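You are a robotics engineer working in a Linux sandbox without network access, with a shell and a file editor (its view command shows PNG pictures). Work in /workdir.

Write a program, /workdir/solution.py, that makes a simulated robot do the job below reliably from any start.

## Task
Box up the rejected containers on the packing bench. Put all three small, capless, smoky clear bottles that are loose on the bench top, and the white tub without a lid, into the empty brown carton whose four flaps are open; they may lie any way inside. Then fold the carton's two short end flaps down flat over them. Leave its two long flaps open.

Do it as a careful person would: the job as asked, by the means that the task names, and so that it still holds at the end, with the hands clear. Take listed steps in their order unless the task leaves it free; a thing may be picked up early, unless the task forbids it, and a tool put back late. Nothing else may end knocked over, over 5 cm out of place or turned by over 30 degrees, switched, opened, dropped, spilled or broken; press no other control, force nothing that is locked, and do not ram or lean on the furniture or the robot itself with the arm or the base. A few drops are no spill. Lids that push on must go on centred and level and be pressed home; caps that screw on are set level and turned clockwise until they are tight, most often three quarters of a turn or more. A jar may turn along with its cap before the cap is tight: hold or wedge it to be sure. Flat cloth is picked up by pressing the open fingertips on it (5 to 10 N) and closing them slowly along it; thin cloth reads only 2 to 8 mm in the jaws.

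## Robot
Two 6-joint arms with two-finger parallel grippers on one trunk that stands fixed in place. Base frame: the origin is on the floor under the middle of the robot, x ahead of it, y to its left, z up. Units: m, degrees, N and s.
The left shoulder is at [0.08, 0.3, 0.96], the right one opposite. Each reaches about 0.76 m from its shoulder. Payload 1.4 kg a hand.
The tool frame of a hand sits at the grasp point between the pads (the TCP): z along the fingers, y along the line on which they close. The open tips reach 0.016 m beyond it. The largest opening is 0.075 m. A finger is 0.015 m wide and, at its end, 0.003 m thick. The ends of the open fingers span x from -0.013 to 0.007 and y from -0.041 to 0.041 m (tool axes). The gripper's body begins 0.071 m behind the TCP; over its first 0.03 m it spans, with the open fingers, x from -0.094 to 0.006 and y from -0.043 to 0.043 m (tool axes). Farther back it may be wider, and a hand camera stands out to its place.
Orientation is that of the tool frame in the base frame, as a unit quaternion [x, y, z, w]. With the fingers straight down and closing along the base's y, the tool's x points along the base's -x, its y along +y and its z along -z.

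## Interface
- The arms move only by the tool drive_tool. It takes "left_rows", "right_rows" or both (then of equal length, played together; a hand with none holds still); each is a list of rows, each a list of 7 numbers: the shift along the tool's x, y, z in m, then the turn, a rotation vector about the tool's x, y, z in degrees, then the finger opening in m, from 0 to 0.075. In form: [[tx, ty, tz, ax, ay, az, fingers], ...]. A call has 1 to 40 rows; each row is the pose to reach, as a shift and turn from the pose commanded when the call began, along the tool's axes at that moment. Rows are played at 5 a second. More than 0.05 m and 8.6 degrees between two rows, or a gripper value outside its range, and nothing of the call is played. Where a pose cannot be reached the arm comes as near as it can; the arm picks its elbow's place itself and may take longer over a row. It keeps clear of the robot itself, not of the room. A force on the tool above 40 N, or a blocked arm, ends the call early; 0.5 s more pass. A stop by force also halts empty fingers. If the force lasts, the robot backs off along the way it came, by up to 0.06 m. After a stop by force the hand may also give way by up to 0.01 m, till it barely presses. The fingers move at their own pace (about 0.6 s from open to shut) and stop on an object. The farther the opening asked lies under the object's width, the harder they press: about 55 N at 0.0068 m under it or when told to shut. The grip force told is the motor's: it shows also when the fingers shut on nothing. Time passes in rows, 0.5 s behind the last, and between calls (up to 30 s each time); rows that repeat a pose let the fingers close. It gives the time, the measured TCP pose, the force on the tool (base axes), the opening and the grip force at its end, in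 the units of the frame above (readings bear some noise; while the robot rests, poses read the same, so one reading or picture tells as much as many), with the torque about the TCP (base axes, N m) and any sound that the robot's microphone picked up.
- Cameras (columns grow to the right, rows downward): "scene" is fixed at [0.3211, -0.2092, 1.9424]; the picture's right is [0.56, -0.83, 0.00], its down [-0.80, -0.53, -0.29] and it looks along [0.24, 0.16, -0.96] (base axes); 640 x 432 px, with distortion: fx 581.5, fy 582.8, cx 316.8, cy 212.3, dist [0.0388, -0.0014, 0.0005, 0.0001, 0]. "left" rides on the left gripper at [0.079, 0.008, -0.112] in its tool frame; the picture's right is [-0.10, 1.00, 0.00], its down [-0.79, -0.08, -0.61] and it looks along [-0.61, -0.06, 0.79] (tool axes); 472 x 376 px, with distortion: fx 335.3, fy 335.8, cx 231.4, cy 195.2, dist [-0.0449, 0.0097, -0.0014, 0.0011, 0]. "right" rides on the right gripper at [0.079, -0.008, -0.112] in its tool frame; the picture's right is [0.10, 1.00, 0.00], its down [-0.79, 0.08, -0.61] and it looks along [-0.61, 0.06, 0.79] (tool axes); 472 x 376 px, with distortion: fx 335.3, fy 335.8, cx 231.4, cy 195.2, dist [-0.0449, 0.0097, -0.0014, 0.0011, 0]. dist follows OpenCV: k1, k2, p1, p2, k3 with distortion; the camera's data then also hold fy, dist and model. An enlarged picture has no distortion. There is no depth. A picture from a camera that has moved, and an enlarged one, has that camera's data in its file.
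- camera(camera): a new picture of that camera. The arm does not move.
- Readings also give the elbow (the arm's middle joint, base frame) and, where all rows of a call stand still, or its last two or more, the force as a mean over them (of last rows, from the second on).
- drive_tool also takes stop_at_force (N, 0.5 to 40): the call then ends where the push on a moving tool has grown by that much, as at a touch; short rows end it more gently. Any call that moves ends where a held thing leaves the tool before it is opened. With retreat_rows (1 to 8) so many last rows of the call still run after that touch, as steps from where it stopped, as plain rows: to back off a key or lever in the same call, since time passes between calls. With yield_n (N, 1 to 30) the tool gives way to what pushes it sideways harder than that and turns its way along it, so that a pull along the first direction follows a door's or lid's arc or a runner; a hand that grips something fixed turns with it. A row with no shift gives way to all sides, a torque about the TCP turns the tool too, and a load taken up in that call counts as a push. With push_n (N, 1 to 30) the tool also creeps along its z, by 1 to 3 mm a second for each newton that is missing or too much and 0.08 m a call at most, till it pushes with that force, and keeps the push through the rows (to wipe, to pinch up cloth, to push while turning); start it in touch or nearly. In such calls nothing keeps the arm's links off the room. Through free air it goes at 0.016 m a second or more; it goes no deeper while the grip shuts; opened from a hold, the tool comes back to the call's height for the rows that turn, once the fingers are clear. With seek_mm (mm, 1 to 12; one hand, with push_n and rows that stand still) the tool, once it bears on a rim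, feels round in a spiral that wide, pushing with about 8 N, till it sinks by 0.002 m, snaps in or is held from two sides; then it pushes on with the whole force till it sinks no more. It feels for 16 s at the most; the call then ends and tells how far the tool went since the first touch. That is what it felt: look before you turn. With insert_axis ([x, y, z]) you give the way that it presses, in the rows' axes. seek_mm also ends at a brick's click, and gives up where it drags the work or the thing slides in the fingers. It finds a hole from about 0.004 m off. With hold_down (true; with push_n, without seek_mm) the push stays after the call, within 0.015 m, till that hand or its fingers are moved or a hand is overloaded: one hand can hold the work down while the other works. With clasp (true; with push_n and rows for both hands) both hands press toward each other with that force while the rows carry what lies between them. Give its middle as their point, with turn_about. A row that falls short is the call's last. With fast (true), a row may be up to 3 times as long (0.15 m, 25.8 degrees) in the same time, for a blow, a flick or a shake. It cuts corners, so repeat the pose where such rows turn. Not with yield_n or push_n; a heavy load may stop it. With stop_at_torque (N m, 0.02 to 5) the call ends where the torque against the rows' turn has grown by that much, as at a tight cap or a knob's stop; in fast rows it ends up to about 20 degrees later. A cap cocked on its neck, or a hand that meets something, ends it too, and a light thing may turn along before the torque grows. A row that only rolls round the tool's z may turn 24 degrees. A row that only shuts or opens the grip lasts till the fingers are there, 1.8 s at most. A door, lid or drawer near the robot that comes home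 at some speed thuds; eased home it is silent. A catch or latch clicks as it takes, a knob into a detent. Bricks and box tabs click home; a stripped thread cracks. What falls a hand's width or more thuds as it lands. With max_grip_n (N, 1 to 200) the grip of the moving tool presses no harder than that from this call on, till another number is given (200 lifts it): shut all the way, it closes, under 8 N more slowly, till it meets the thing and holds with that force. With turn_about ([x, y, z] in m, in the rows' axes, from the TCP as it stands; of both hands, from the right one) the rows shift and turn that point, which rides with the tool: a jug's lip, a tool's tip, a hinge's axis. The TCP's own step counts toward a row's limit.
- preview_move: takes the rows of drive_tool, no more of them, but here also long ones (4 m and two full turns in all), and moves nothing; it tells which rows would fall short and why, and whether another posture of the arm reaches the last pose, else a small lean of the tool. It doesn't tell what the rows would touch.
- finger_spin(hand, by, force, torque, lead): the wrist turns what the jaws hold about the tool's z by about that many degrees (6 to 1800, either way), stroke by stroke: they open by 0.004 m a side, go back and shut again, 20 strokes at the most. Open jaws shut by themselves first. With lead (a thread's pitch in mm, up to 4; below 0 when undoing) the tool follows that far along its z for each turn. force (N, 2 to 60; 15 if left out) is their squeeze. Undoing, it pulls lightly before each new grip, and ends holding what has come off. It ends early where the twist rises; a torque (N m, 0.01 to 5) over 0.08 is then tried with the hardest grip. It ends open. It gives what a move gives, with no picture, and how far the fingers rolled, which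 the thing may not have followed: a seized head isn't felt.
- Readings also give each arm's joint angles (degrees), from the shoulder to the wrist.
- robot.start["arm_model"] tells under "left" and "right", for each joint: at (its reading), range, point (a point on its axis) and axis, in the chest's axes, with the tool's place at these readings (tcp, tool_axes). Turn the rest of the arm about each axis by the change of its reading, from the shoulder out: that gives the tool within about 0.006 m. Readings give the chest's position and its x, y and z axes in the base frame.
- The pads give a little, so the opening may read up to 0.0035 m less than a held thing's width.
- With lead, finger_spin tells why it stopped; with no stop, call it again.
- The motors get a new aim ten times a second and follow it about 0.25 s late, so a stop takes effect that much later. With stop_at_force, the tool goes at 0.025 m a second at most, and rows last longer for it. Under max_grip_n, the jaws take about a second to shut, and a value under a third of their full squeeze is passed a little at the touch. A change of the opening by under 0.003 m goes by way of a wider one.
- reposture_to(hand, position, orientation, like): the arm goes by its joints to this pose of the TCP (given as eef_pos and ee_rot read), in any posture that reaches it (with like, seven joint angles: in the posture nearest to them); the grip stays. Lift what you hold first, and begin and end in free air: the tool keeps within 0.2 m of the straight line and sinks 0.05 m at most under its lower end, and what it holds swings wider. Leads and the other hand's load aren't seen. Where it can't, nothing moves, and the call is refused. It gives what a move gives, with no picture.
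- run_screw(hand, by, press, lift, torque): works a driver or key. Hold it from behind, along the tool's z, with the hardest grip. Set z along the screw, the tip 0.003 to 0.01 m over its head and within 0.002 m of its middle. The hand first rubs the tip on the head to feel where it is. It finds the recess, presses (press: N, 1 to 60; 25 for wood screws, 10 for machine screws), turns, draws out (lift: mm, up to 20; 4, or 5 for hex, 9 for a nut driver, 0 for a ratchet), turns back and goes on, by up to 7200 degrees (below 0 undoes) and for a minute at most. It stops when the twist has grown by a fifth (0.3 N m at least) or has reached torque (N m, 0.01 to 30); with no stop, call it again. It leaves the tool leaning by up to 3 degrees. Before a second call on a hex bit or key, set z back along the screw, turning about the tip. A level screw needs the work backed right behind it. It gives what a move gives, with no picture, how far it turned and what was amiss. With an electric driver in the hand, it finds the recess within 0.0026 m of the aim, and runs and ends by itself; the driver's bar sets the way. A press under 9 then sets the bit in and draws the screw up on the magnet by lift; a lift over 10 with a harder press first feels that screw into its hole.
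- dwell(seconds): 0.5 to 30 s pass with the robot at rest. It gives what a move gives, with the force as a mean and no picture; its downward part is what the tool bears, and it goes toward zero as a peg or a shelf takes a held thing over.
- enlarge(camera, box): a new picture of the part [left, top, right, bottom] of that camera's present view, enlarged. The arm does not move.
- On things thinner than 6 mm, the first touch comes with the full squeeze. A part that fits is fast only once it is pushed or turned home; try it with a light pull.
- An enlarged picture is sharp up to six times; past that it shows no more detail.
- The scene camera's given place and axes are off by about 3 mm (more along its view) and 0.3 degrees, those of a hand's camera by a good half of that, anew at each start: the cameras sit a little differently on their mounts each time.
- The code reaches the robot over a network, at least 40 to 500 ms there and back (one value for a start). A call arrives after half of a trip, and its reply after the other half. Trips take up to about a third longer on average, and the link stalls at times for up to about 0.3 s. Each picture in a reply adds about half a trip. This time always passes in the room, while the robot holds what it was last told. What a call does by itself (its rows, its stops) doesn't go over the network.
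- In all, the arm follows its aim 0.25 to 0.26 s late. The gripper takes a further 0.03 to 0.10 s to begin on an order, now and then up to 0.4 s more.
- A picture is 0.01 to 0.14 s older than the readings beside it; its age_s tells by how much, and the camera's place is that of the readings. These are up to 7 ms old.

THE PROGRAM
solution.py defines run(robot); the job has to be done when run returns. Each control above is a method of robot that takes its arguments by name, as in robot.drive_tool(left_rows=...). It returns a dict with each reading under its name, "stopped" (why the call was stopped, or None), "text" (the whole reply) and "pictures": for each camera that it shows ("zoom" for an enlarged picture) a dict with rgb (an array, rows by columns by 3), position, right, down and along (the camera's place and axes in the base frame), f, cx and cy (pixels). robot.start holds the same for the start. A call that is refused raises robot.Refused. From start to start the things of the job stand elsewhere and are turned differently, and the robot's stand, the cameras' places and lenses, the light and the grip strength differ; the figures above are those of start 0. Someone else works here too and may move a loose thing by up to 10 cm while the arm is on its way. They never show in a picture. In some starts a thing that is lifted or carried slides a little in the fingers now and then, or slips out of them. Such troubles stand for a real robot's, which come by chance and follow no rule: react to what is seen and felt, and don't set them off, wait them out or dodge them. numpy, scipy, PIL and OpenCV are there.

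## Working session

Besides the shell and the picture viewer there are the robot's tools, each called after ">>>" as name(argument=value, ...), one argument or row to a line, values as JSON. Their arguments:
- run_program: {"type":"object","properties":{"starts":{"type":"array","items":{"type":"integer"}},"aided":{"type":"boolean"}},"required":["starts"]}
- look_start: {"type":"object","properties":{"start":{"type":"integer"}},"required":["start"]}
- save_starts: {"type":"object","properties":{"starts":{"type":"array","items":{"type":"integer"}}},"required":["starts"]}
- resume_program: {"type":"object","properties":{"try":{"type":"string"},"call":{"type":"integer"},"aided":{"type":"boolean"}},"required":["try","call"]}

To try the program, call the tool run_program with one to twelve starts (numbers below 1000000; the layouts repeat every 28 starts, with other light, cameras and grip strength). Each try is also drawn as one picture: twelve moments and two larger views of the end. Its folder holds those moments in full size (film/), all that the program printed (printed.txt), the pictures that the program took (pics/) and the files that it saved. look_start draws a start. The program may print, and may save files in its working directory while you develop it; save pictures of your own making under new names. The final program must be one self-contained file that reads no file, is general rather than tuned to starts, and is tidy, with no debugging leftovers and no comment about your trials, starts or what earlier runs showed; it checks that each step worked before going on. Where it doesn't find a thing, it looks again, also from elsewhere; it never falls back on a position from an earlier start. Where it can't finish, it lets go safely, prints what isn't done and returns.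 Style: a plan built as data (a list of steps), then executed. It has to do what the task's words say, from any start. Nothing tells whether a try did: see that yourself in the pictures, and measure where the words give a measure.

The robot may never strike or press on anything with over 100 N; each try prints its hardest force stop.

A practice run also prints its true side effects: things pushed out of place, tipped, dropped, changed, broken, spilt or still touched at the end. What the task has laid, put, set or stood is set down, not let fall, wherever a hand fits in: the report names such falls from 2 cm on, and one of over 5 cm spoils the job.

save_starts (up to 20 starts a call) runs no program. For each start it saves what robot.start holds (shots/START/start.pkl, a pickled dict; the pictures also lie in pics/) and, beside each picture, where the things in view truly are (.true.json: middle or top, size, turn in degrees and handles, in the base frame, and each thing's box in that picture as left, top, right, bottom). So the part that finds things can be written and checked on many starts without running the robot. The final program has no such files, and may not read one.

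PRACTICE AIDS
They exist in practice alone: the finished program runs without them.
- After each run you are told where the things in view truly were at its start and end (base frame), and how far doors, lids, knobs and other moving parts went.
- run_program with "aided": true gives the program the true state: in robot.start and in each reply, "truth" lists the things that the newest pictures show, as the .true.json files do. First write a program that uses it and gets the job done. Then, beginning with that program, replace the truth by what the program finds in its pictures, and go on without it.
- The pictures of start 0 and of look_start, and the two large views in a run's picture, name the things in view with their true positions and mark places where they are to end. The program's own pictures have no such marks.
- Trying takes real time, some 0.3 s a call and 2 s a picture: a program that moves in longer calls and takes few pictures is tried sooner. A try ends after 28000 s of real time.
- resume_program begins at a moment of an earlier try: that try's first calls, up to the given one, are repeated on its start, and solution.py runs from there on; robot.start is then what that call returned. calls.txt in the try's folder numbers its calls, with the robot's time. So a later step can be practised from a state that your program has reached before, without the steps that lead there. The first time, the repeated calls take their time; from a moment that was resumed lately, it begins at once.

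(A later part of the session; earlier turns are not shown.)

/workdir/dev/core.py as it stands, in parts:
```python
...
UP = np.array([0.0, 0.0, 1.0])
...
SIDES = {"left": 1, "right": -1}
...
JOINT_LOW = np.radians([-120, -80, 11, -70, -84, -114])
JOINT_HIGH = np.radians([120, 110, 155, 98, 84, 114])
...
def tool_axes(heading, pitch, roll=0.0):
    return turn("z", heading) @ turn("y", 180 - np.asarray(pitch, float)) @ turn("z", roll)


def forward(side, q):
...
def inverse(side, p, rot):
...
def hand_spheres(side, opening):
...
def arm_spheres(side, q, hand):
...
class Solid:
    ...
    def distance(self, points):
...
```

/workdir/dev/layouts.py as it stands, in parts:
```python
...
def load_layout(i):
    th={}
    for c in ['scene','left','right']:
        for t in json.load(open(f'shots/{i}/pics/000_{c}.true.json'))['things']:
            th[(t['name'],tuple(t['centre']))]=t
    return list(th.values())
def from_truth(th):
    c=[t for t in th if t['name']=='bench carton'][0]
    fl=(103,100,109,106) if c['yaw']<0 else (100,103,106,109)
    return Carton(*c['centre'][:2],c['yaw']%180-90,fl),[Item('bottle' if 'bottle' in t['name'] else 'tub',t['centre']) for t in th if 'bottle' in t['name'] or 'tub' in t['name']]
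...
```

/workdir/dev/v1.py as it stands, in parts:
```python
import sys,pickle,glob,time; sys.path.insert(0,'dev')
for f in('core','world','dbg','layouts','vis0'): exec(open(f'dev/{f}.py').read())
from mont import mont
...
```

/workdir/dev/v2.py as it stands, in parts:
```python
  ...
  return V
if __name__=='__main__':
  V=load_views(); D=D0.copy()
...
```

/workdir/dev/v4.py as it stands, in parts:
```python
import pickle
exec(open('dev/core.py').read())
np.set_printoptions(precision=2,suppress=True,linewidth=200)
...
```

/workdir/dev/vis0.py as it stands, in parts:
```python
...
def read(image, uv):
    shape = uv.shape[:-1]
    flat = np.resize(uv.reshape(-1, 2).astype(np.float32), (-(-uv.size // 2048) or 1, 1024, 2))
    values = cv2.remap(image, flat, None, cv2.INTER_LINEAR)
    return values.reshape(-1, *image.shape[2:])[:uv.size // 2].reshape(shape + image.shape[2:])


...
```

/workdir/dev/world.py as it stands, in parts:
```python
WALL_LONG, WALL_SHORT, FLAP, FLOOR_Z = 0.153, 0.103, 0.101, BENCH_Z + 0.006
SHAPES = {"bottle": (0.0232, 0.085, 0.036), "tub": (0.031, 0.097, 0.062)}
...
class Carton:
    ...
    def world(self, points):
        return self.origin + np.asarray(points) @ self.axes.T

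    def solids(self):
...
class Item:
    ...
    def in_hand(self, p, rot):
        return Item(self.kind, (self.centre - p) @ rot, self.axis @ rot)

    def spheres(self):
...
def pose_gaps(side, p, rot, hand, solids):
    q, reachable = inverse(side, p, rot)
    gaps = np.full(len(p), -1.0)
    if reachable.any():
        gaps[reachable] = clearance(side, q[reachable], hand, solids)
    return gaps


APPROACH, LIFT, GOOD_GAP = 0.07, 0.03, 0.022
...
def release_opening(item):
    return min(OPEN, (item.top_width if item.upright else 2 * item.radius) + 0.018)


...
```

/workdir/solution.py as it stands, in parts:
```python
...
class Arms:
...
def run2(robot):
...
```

```bash
cd /workdir; cat > dev/s6.py <<'E'
import sys,time
for f in('core','world','layouts'): exec(open(f'dev/{f}.py').read())
for i in range(28):
    C,items=from_truth(load_layout(i)); print(i,C.origin[:2],C.yaw,[(k.kind[0],)+tuple(k.centre[:2].tolist()) for k in items])
def bp(side,load,opening,carton,maxtilt,maxdrop,maxroll,packed=()):
    sign=SIDES[side]; hand,spheres=hand_spheres(side,opening),load.spheres(); walls=carton.solids()
    def rate(o):
        u,v,heading,pitch,roll,drop=o; rot=tool_axes(heading,pitch,roll)
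        rise=np.abs((rot@load.axis)[:,2]); tilt=np.degrees(np.arccos(np.minimum(rise,1)))
        h=FLOOR_Z+rise*load.length/2+np.sin(np.radians(tilt))*load.radius+drop
        p=carton.world(np.c_[u,v,h])-rot@load.centre
        gaps=np.minimum(pose_gaps(side,p,rot,hand,walls),pose_gaps(side,p+LIFT*UP,rot,hand,walls))
        body=p[:,None]+spheres[:,:3]@np.swapaxes(rot,1,2)
        for s in walls: gaps=np.minimum(gaps,(s.distance(body)-spheres[:,3]).min(-1))
        return gaps-1e-3*np.maximum(tilt-maxtilt,0),gaps,tilt
    r=np.random.default_rng(0); lo=np.array([-0.08,-0.13,-100,20,-maxroll,0])[:,None]; hi=np.array([0.08,0.13,100,85,maxroll,maxdrop])[:,None]
    o=lo+(hi-lo)*r.random((6,8000)); o[2]=-sign*(o[2]+100)/2
    for sp in(0.1,0.08,0.05,0.04,0.03,0.015,0.01,0):
        sc,g,t=rate(o); k=np.argsort(-sc); e=o[:,k[:40]]; b=(g[k[0]],t[k[0]],o[:,k[0]])
        o=np.c_[e,np.clip(np.repeat(e,20,1)+sp*(hi-lo)*r.normal(size=(6,800)),lo,hi)]
    return b
for cx,cy in((0.65,0),(0.625,0)):
 C=Carton(cx,cy,0,(103,100,109,106))
 for kind in('bottle','tub'):
  for gp in(44,56,68):
    it=Item(kind,(0.6,0.3,0.82+SHAPES[kind][1]/2)); load=it.in_hand(it.centre+(it.length/2-0.005)*UP,tool_axes(0,gp)); out=''
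    for mt,md,mr in((12,0,0),(12,0.015,12),(25,0.015,25),(90,0.015,60),(25,0.035,25)):
        g,t,o=bp('left',load,release_opening(it),C,mt,md,mr); out+=' | %3.0f t%2.0f %s'%(g*1e3,t,(o*[100,100,1,1,1,100]).round().astype(int).tolist())
    print(cx,kind[0],gp,out.replace(', ',','))
E
python3 dev/s6.py
```

```text
0 [ 0.591 -0.083] 4.0 [('b', 0.713, -0.3), ('b', 0.62, 0.137), ('b', 0.528, -0.4), ('t', 0.61, 0.448)]
1 [0.558 0.034] 0.0 [('b', 0.673, -0.311), ('b', 0.595, 0.298), ('b', 0.705, -0.43), ('t', 0.671, 0.391)]
2 [ 0.6  -0.05] 0.0 [('b', 0.599, -0.298), ('b', 0.696, 0.215), ('b', 0.511, -0.376), ('t', 0.628, 0.306)]
3 [0.573 0.082] 0.0 [('b', 0.57, -0.156), ('b', 0.52, 0.394), ('b', 0.507, -0.414), ('t', 0.662, 0.384)]
4 [ 0.632 -0.008] 3.0 [('b', 0.71, -0.247), ('b', 0.634, 0.294), ('b', 0.555, -0.377), ('t', 0.655, 0.421)]
5 [0.6 0. ] 0.0 [('b', 0.699, -0.254), ('b', 0.509, 0.331), ('b', 0.647, -0.408), ('t', 0.696, 0.387)]
6 [0.6 0. ] 0.0 [('b', 0.666, -0.198), ('b', 0.61, 0.268), ('b', 0.64, -0.327), ('t', 0.522, 0.35)]
7 [0.573 0.04 ] -6.0 [('b', 0.606, -0.218), ('b', 0.596, 0.392), ('b', 0.503, -0.248), ('t', 0.673, 0.508)]
8 [ 0.575 -0.051] -4.0 [('b', 0.636, -0.251), ('b', 0.516, 0.201), ('b', 0.681, -0.356), ('t', 0.541, 0.421)]
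9 [0.596 0.013] -4.0 [('b', 0.517, -0.311), ('b', 0.693, 0.241), ('b', 0.585, -0.392), ('t', 0.625, 0.398)]
10 [ 0.571 -0.029] -8.0 [('b', 0.705, -0.307), ('b', 0.559, 0.238), ('b', 0.615, -0.447), ('t', 0.645, 0.492)]
11 [0.6 0. ] 0.0 [('b', 0.519, -0.28), ('b', 0.513, 0.217), ('b', 0.624, -0.411), ('t', 0.682, 0.305)]
12 [ 0.604 -0.028] 5.0 [('b', 0.597, -0.269), ('b', 0.57, 0.22), ('b', 0.625, -0.432), ('t', 0.511, 0.369)]
13 [0.65 0.  ] 0.0 [('b', 0.612, -0.322), ('b', 0.761, 0.338), ('b', 0.717, -0.269), ('t', 0.629, 0.244)]
14 [ 0.587 -0.025] -4.0 [('b', 0.64, -0.433), ('b', 0.547, 0.187), ('b', 0.541, -0.321), ('t', 0.564, 0.428)]
15 [0.603 0.024] 5.0 [('b', 0.659, -0.298), ('b', 0.597, 0.272), ('b', 0.56, -0.498), ('t', 0.595, 0.358)]
16 [ 0.556 -0.133] 1.0 [('b', 0.509, -0.406), ('b', 0.558, 0.297), ('b', 0.536, -0.488), ('t', 0.625, 0.45)]
17 [0.6 0. ] 0.0 [('b', 0.674, -0.202), ('b', 0.64, 0.345), ('b', 0.525, -0.217), ('t', 0.572, 0.221)]
18 [ 0.596 -0.003] 4.0 [('b', 0.557, -0.344), ('b', 0.661, 0.216), ('b', 0.637, -0.392), ('t', 0.607, 0.315)]
19 [0.65 0.  ] 0.0 [('b', 0.718, -0.26), ('b', 0.654, 0.247), ('b', 0.679, -0.447), ('t', 0.585, 0.412)]
20 [ 0.593 -0.029] -2.0 [('b', 0.636, -0.318), ('b', 0.67, 0.183), ('b', 0.592, -0.401), ('t', 0.679, 0.28)]
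21 [0.592 0.042] -3.0 [('b', 0.64, -0.2), ('b', 0.604, 0.282), ('b', 0.67, -0.356), ('t', 0.514, 0.465)]
22 [0.6 0. ] 0.0 [('b', 0.549, -0.259), ('b', 0.575, 0.296), ('b', 0.616, -0.423), ('t', 0.615, 0.389)]
23 [0.65 0.  ] 0.0 [('b', 0.726, -0.2), ('b', 0.686, 0.288), ('b', 0.673, -0.493), ('t', 0.687, 0.389)]
24 [0.639 0.041] -8.0 [('b', 0.709, -0.279), ('b', 0.74, 0.355), ('b', 0.586, -0.423), ('t', 0.596, 0.318)]
25 [0.6 0. ] 0.0 [('b', 0.56, -0.311), ('b', 0.703, 0.357), ('b', 0.636, -0.438), ('t', 0.691, 0.439)]
26 [ 0.629 -0.01 ] 4.0 [('b', 0.57, -0.313), ('b', 0.71, 0.257), ('b', 0.738, -0.302), ('t', 0.73, 0.406)]
27 [ 0.6  -0.05] 0.0 [('b', 0.579, -0.251), ('b', 0.503, 0.186), ('b', 0.687, -0.343), ('t', 0.678, 0.262)]
0.65 b 44  |  21 t17 [-1,-3,-66,61,0,0] |  24 t17 [1,-3,-58,60,7,1] |  25 t18 [0,-4,-62,62,4,1] |  25 t17 [2,-3,-54,60,6,1] |  33 t24 [2,-4,-53,59,25,3]
0.65 b 56  |  20 t 5 [-1,-3,-67,61,0,0] |  25 t 9 [4,-1,-46,61,8,1] |  24 t 8 [3,-2,-52,62,7,1] |  26 t 7 [1,-3,-61,62,3,1] |  34 t20 [2,-3,-51,59,24,4]
0.65 b 68  |  21 t 7 [-1,-2,-65,61,0,0] |  24 t 7 [2,-1,-53,61,3,1] |  24 t11 [1,-2,-57,59,8,1] |  25 t10 [3,0,-43,61,8,1] |  33 t20 [1,-3,-55,60,21,4]
0.65 t 44  |  25 t19 [1,-3,-60,63,0,0] |  27 t19 [2,-3,-56,61,10,1] |  30 t21 [3,-3,-51,59,19,1] |  30 t21 [2,-4,-60,64,5,1] |  36 t25 [2,-5,-61,68,9,3]
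0.65 t 56  |  24 t 7 [0,-3,-62,63,0,0] |  30 t 9 [3,-3,-55,65,4,2] |  29 t 9 [2,-3,-56,64,4,1] |  29 t14 [2,-3,-54,60,16,1] |  37 t17 [2,-4,-56,65,17,4]
0.65 t 68  |  24 t 5 [0,-2,-62,63,0,0] |  29 t12 [2,-2,-50,62,12,2] |  29 t13 [1,-2,-56,62,12,1] |  28 t20 [2,-1,-50,59,20,1] |  37 t19 [2,-3,-53,63,20,4]
0.625 b 44  |  29 t13 [0,-4,-66,57,0,0] |  36 t14 [1,-5,-61,56,9,1] |  37 t16 [2,-5,-57,56,13,1] |  37 t16 [2,-5,-58,56,13,1] |  44 t20 [2,-6,-65,63,10,3]
0.625 b 56  |  28 t 1 [0,-4,-67,57,0,0] |  37 t10 [1,-4,-62,58,11,1] |  36 t10 [3,-3,-53,57,11,1] |  37 t12 [1,-5,-65,58,14,1] |  44 t13 [2,-5,-59,59,15,3]
0.625 b 68  |  30 t11 [-1,-3,-66,57,0,0] |  37 t11 [0,-4,-64,59,6,1] |  38 t16 [1,-3,-59,56,13,1] |  37 t13 [1,-3,-58,58,9,1] |  44 t25 [2,-4,-58,57,25,4]
0.625 t 44  |  34 t16 [1,-4,-63,60,0,0] |  39 t17 [2,-5,-60,60,7,1] |  39 t18 [2,-6,-62,62,7,1] |  39 t18 [2,-5,-62,62,6,1] |  45 t23 [2,-6,-67,67,0,4]
0.625 t 56  |  32 t 3 [1,-4,-63,59,0,0] |  41 t10 [3,-5,-58,61,11,1] |  40 t 9 [2,-4,-56,60,10,1] |  40 t10 [3,-4,-55,59,12,1] |  45 t10 [2,-5,-61,65,6,3]
0.625 t 68  |  33 t 9 [1,-3,-62,59,0,0] |  41 t12 [2,-4,-57,60,10,1] |  40 t11 [2,-4,-60,61,9,1] |  40 t12 [2,-3,-57,60,10,1] |  45 t 9 [2,-5,-60,64,9,4]
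```

```bash
cd /workdir; cat > dev/s7.py <<'E'
import sys,time,itertools
for f in('core','world','layouts'): exec(open(f'dev/{f}.py').read())
def seq(C,order,maxroll=15,maxdrop=0.01,seed=0):
    walls=C.solids(); L=[]
    for side,kind in order:
        it=Item(kind,(0.6,0.3,0.82+SHAPES[kind][1]/2)); load=it.in_hand(it.centre+(it.length/2-0.005)*UP,tool_axes(0,58))
        L.append((side,load,hand_spheres(side,release_opening(it)),load.spheres()))
    def rate(O):
        G=[];placed=[];pen=0
        for k,(side,load,hand,spheres) in enumerate(L):
            u,v,heading,pitch,roll,drop=O[6*k:6*k+6]; rot=tool_axes(heading*SIDES[side],pitch,roll*SIDES[side])
            rise=np.abs((rot@load.axis)[:,2]); tilt=np.degrees(np.arccos(np.minimum(rise,1)))
            c=C.world(np.c_[u,v,FLOOR_Z+rise*load.length/2+np.sin(np.radians(tilt))*load.radius+drop]); p=c-rot@load.centre
            q,ok=inverse(side,p,rot); cen,rad=arm_spheres(side,q,np.r_[hand,spheres])[:2]
            viol=(np.maximum(JOINT_LOW-q,0)+np.maximum(q-JOINT_HIGH,0)).sum(-1)+np.linalg.norm(forward(side,q)[0]-p,axis=-1)*10
            g=np.min([(s.distance(cen)-rad).min(-1) for s in walls],0)
            for c0,r,top in placed:
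                a=np.linalg.norm(cen[...,:2]-c0[:,None,:2],axis=-1); 
                for rr,tt in((r,top-0.016),(r-0.006,top)) if r<0.03 else ((r,top),):
                    aa=a-rr; b=cen[...,2]-tt; g=np.minimum(g,(np.hypot(np.maximum(aa,0),np.maximum(b,0))+np.minimum(np.maximum(aa,b),0)-rad).min(-1)+0.003)
            placed.append((c,load.radius,FLOOR_Z+load.length)); G.append(g)
            pen=pen+0.2*viol+1e-3*np.maximum(tilt-12,0)+(load.kind=='tub')*np.maximum(np.abs(v)-0.013,0)
        G=np.array(G); return -0.002*np.log(np.exp(-G/0.002).sum(0))-pen,G
    r=np.random.default_rng(seed); lo=np.tile([-0.07,-0.12,-100,40,-maxroll,0],4)[:,None]; hi=np.tile([0.07,0.12,-10,80,maxroll,maxdrop],4)[:,None]
    O=lo+(hi-lo)*r.random((24,300))
    for k,(s,_) in enumerate(order): O[6*k+1]=-SIDES[s]*r.uniform(-0.03,0.08,300); O[6*k+2]=r.uniform(-70,-40,300); O[6*k+3]=r.uniform(55,66,300)
    sc,G=rate(O)
    for it in range(250):
        a,b=r.integers(0,O.shape[1],(2,O.shape[1])); best=np.argsort(-sc)[r.integers(0,O.shape[1]//8,O.shape[1])]
        T=np.clip(np.where(r.random(O.shape)<0.85,O+0.6*(O[:,best]-O)+0.55*(O[:,a]-O[:,b]),O),lo,hi); s2,G2=rate(T); m=s2>sc
        O[:,m],sc[m],G[:,m]=T[:,m],s2[m],G2[:,m]
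        if it==10: k=np.argsort(-sc)[:80]; O,sc,G=O[:,k],sc[k],G[:,k]
    k=np.argmax(sc); return sc[k],G[:,k],O[:,k].reshape(4,6)
N={'L':('left','bottle'),'R':('right','bottle'),'T':('left','tub')}
if __name__=='__main__':
  C=Carton(float(sys.argv[1]),float(sys.argv[2]),float(sys.argv[3]),(103,100,109,106))
  for o in sys.argv[4:]:
    sc,G,O=max((seq(C,[N[c] for c in o],seed=s) for s in range(2)),key=lambda a:a[0])
    print(o,'%.1f'%(sc*1e3),(G*1e3).round().astype(int),str((O*[1e3,1e3,1,1,1,1e3]).round().astype(int).tolist()).replace(', ',','),flush=True)
E
export OMP_NUM_THREADS=1 OPENBLAS_NUM_THREADS=1; time (python3 dev/s7.py 0.65 0 0 TLRR TRRL TRLR LTRR LRRT LRTR > dev/a.txt & python3 dev/s7.py 0.65 0 0 RRTL RRLT RTLR RTRL RLRT RLTR > dev/b.txt; wait); cat dev/a.txt dev/b.txt
```

```text
TLRR 13.5 [16 18 16 16] [[52,-6,-35,66,-3,8],[-14,-70,-68,62,5,10],[-21,20,-67,55,2,6],[-20,82,-69,64,-2,10]]
TRRL -1.1 [13 -1 11 11] [[46,-2,-49,65,9,5],[-41,-24,-21,50,-11,8],[-18,57,-73,62,5,4],[-24,-78,-70,63,-2,6]]
TRLR 13.5 [18 16 18 15] [[49,1,-35,62,6,1],[-7,77,-67,64,5,10],[-13,-66,-65,60,4,9],[-24,20,-69,56,1,7]]
LTRR 10.9 [14 13 14 14] [[14,-69,-53,63,1,10],[-17,-13,-64,55,3,10],[-19,79,-67,62,1,8],[27,38,-54,65,4,10]]
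LRRT 14.1 [21 16 16 18] [[-5,-51,-66,60,9,7],[-14,81,-68,64,2,10],[-21,22,-69,58,-1,7],[47,2,-39,64,0,6]]
LRTR -1.4 [14 13 -1 12] [[-3,-49,-62,62,-3,8],[36,6,-42,59,-3,2],[-32,7,-37,51,-12,6],[22,60,-50,63,7,9]]
RRTL 12.3 [15 18 14 14] [[58,-41,-29,62,-1,6],[-17,58,-69,62,-1,7],[0,-10,-58,57,3,2],[-10,-77,-61,59,11,10]]
RRLT -1.0 [16 14 17 -1] [[36,-3,-47,63,0,8],[9,59,-58,61,7,1],[-15,-44,-68,60,4,9],[-37,3,-20,48,-8,9]]
RTLR 10.8 [15 14 12 15] [[-14,84,-68,65,1,10],[-9,-13,-62,56,1,9],[20,-71,-54,64,7,9],[34,39,-45,62,7,7]]
RTRL 9.7 [14 11 13 12] [[33,42,-46,62,10,8],[-6,-13,-63,64,-5,3],[-18,78,-67,62,3,7],[-7,-78,-59,60,9,9]]
RLRT 13.7 [16 17 16 19] [[18,63,-56,63,9,9],[-8,-60,-67,61,7,3],[-27,24,-72,59,-4,8],[46,-4,-44,64,7,5]]
RLTR 15.2 [18 21 19 17] [[18,60,-58,63,12,10],[-13,-54,-68,62,-1,10],[48,-6,-47,66,6,10],[-34,29,-78,65,-10,10]]
real	0m32.638s
user	1m2.144s
sys	0m1.781s
```

```bash
cd /workdir; cat > dev/f1.py <<'E'
import pickle,glob,io,contextlib
exec(open('runs/006_start0/solution.py').read())
np.set_printoptions(precision=2,suppress=True,linewidth=200)
data=[]
for run in sorted(glob.glob('runs/006*')):
    L=pickle.load(open(run+'/log.pkl','rb')); it=iter(L); hist={s:[] for s in SIDES}
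    class Fake:
        start=pickle.load(open('shots/%s/start.pkl'%run.split('start')[1],'rb'))
        def drive_tool(s,**k): return dict(stopped=None,text='')
        def camera(s,camera):
            tag,cam,r,rep=next(it); assert cam==camera
            if cam in SIDES: data.append((run,cam,np.array(hist[cam]),inverse(cam,np.array(rep[cam+'_eef_pos']),Rotation.from_quat(rep[cam+'_ee_rot']).as_matrix())[0]))
            return r
        def enlarge(s,**k): return next(it)[2]
    old=Arms.play
    def play(self,poses,*a,**k):
        for s,(p,R) in poses.items(): hist[s]+=list(inverse(s,p,R)[0])
        return old(self,poses,*a,**k)
    Arms.play=play
    with contextlib.redirect_stdout(io.StringIO()): run2(Fake())
    Arms.play=old
print([k for k in L[1][2]])
pickle.dump(data,open('dev/lag.pkl','wb'))
for run,s,h,q in data[:16]: print(run[-2:],s[0],np.degrees(h[-1]).round(),np.degrees(h[-1]-h[-4]).round(1),np.degrees(q-h[-1]),1e3*(forward(s,q)[0]-forward(s,h[-1])[0]))
E
python3 dev/f1.py
```

```text
['stopped', 'text', 'taken', 'truth', 'pictures']
t0 l [ 28. -22. 104.  73.  -7.  16.] [  9.4 -16.2   8.4  -0.1  -2.6   5.4] [ 0.06  0.56 -0.43  0.44  0.05  0.25] [-0.1  0.6 -0.2]
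t0 r [-28. -22. 104.  73.   7. -16.] [ -9.5 -10.1  -0.1   2.    2.6  -5.5] [ 0.07  0.38 -0.04 -0.22 -0.23  0.11] [ 1.  -0.9 -1. ]
t0 l [-14.   6.  68.  70. -22.  12.] [-6.8  4.5 -6.  -0.5 -2.3 -0.7] [ 0.03 -0.94  1.2  -0.26  0.54  0.13] [-3.14  2.57 -1.13]
t0 l [  0.   4.  93.  76. -38.  82.] [ 3.7 -0.4  6.8  1.7 -4.4 18.5] [ 0.13  0.27 -0.13 -0.31  0.24 -0.08] [ 1.95  1.34 -0.92]
t0 l [-49.   5.  83.  54.  28. -28.] [ -5.8   0.1  -1.2  -2.6   7.8 -12.8] [ 0.18  0.12  0.78  0.46 -0.68  0.46] [-3.    2.99 -7.13]
t0 l [-53.  13.  84.  57.  28. -49.] [ -2.9   5.3   0.6   1.7  -0.3 -14.7] [-0.01 -0.52 -0.01 -0.25  0.    0.31] [ 0.53 -0.57  3.91]
t0 l [  7.  10.  61.  79. -37.  54.] [  9.5  -0.3  -3.6   3.5 -10.1  16.3] [-0.08  0.2   1.01 -0.49  0.28 -0.21] [-0.23  0.08 -6.62]
t0 l [-44.  39.  29.  98.   5. -21.] [ -9.3   7.2  -5.9  -0.   12.8 -13.3] [ 0.09 -1.55  1.52 -0.75 -0.41  0.11] [-1.95  1.33  4.9 ]
t0 l [ -0.  13.  58.  89. -27.  51.] [10.  -6.1  6.8 -2.  -7.3 16.4] [ 0.11  0.86 -0.61  0.76  0.26  0.06] [ 0.31  1.48 -3.04]
t0 l [ -2.   9.  72.  94. -20.  72.] [-1.1 -1.9  6.8  2.1  3.2 10.6] [ 0.3   0.58 -0.49 -0.14 -0.61 -0.12] [ 2.87 -0.29 -0.61]
t0 l [-45.   0.  96.  58.  11. -31.] [ -7.   -1.4   4.   -5.8   5.2 -17. ] [ 0.33  0.31 -0.08  0.22 -0.67  0.55] [-0.3   0.79 -1.68]
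t0 l [-44.  12.  58.  95.  -1.  11.] [  0.4   3.6 -11.   10.7  -3.4  12.2] [-0.18 -0.7   0.8  -0.62  0.28 -0.4 ] [-0.96  0.18  0.46]
t0 l [  4.  57.  18.  87. -58.  69.] [  6.3   6.8  -6.   -3.2 -11.7   7.3] [-0.11 -1.36  1.77 -0.38  0.4   0.1 ] [-2.99 -0.35  2.7 ]
t0 l [  1.  54.  32.  72. -57.  64.] [ -2.1  -2.2  10.5 -11.5   0.7  -3.8] [ 0.19  0.66 -0.39  0.41 -0.52  0.4 ] [-0.11  0.74 -3.3 ]
t0 l [15. 13. 85. 31. -0.  0.] [ 1.6 -5.   6.3 -5.   6.9 -7.7] [-0.18  0.63 -0.08  0.1  -0.46  0.19] [ 1.12 -2.5  -4.87]
t0 l [15. 19. 85. 24. -0.  0.] [-0.   5.   0.2 -5.2  0.  -0. ] [-0.06 -0.56  0.09  0.09 -0.48  0.1 ] [-0.22 -2.02  3.9 ]
```

```bash
cd /workdir; cat > dev/f2.py <<'E'
import pickle
from scipy.optimize import least_squares
exec(open('dev/core.py').read())
np.set_printoptions(precision=2,suppress=True,linewidth=200)
data=pickle.load(open('dev/lag.pkl','rb'))
def torque(s,q):
    p,R,og,ax=forward(s,q)
    pts=np.array([(og[1]+og[2])/2,(og[2]+og[3])/2,(og[3]+og[4])/2,(og[4]+p)/2-0.02*R[:,0]]); m=np.array([1.0,0.8,0.4,0.9]); after=[2,3,4,6]
    return np.array([sum(mm*9.8*np.cross(pt-og[j],-UP)@ax[j] for pt,mm,a in zip(pts,m,after) if a>j) for j in range(6)])
n=max(len(d[2]) for d in data); H=np.degrees(np.array([np.vstack([np.repeat(d[2][:1],n-len(d[2]),0),d[2]]) for d in data]))
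E=np.degrees(np.array([d[3]-d[2][-1] for d in data])); T=np.array([torque(d[1],d[3]) for d in data])
def pred(x,idx=slice(None)):
    c0,c1,k,b=x.reshape(4,6); c=np.abs(c0+c1*np.abs(T[idx])); h=H[idx]; y=h[:,0].copy()
    for i in range(n): y=np.clip(y,h[:,i]-c,h[:,i]+c)
    return y-h[:,-1]+k*T[idx]+b
def tcp(res): return np.array([forward(d[1],d[3]+np.radians(r))[0]-forward(d[1],d[3])[0] for d,r in zip(data,res)])*1e3
print('torque mean/sd',T.mean(0),T.std(0)); print('raw',E.std(0),tcp(E).std(0),np.abs(tcp(E)).max(0))
for name,mask in(('c',[1,0,0,0]),('c+b',[1,0,0,1]),('c,k',[1,0,1,0]),('c,c1,k',[1,1,1,0]),('all',[1,1,1,1])):
    m=np.repeat(mask,6); x=least_squares(lambda x:np.r_[(pred(x*m)-E).ravel(),0.05*x],np.r_[np.full(6,0.4),np.zeros(18)]).x*m
    r=pred(x)-E; print(name,r.std(0),tcp(r).std(0),np.abs(tcp(r)).max(0)); print(x.reshape(4,6)[np.array(mask)>0])
keys=sorted({d[:2] for d in data})
for key in keys:
    idx=np.array([d[:2]==key for d in data]); m=np.repeat([1,0,1,0],6)
    x=least_squares(lambda x:np.r_[(pred(x*m,idx)-E[idx]).ravel(),0.05*x],np.r_[np.full(6,0.4),np.zeros(18)]).x*m
    print(key[0][-2:],key[1][0],x[:6],x[13:16],(pred(x,idx)-E[idx]).std(0))
E
python3 dev/f2.py
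```

```text
torque mean/sd [ 0.    5.33  4.81  0.73 -0.01  0.  ] [0.   2.26 0.36 0.33 0.25 0.  ]
raw [0.25 0.57 0.61 0.52 0.41 0.38] [1.66 1.34 3.24] [ 3.87  3.2  11.97]
c [0.17 0.27 0.36 0.33 0.22 0.22] [1.01 0.71 1.52] [3.26 2.58 6.04]
[[0.18 0.53 0.5  0.41 0.36 0.31]]
c+b [0.17 0.26 0.36 0.33 0.22 0.22] [0.99 0.71 1.51] [2.74 2.37 6.35]
[[ 0.18  0.51  0.49  0.42  0.36  0.31]
 [ 0.01 -0.07  0.15 -0.04 -0.03  0.03]]
c,k [0.17 0.26 0.36 0.33 0.21 0.22] [0.99 0.7  1.49] [2.73 2.41 5.9 ]
[[ 0.18  0.5   0.5   0.43  0.35  0.31]
 [ 0.   -0.01  0.03 -0.06  0.15  0.82]]
c,c1,k [0.17 0.23 0.36 0.32 0.21 0.22] [0.94 0.68 1.28] [2.6  2.31 4.25]
[[ 0.18  0.16  1.04  0.23  0.29  0.31]
 [ 0.    0.07 -0.11  0.28  0.34  0.33]
 [ 0.    0.    0.03 -0.11  0.05  0.81]]
all [0.17 0.23 0.35 0.32 0.21 0.22] [0.94 0.68 1.26] [2.56 2.31 4.33]
[[ 0.18  0.16  1.1   0.23  0.29  0.31]
 [ 0.    0.07 -0.12  0.28  0.34  0.02]
 [ 0.    0.    0.08 -0.09  0.05  0.2 ]
 [ 0.01 -0.01 -0.26 -0.02 -0.03  0.03]]
t0 l [0.1  0.7  0.7  0.34 0.44 0.18] [-0.03  0.09 -0.19] [0.12 0.29 0.29 0.32 0.13 0.18]
t0 r [0.19 0.4  0.31 0.24 0.3  0.27] [-0.03  0.01 -0.01] [0.1  0.18 0.22 0.23 0.16 0.14]
t1 l [0.23 0.45 0.6  0.54 0.38 0.32] [-0.03  0.03 -0.11] [0.1  0.23 0.28 0.27 0.19 0.13]
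t1 r [0.25 0.56 0.49 0.44 0.21 0.35] [ 0.01 -0.    0.05] [0.11 0.16 0.19 0.22 0.2  0.2 ]
13 l [0.2  0.49 0.53 0.41 0.36 0.36] [-0.02  0.06 -0.11] [0.17 0.29 0.32 0.32 0.14 0.18]
13 r [0.28 0.46 0.3  0.39 0.37 0.25] [ 0.01 -0.01  0.12] [0.17 0.24 0.26 0.25 0.18 0.21]
17 l [0.2  0.51 0.45 0.4  0.27 0.3 ] [-0.01  0.01 -0.05] [0.15 0.14 0.31 0.32 0.15 0.15]
17 r [0.12 0.38 0.62 0.61 0.35 0.37] [-0.02  0.03 -0.15] [0.16 0.3  0.22 0.27 0.24 0.25]
t3 l [0.11 0.41 0.55 0.46 0.44 0.3 ] [-0.05  0.06 -0.02] [0.24 0.24 0.42 0.37 0.23 0.32]
t3 r [0.16 0.55 0.71 0.58 0.31 0.32] [-0.02  0.1  -0.34] [0.13 0.22 0.38 0.31 0.18 0.18]
t8 l [0.21 0.54 0.38 0.23 0.41 0.42] [ 0.02 -0.03  0.38] [0.17 0.14 0.24 0.32 0.22 0.19]
t8 r [0.18 0.34 0.43 0.48 0.31 0.32] [-0.02  0.03 -0.1 ] [0.11 0.18 0.26 0.3  0.14 0.15]
```

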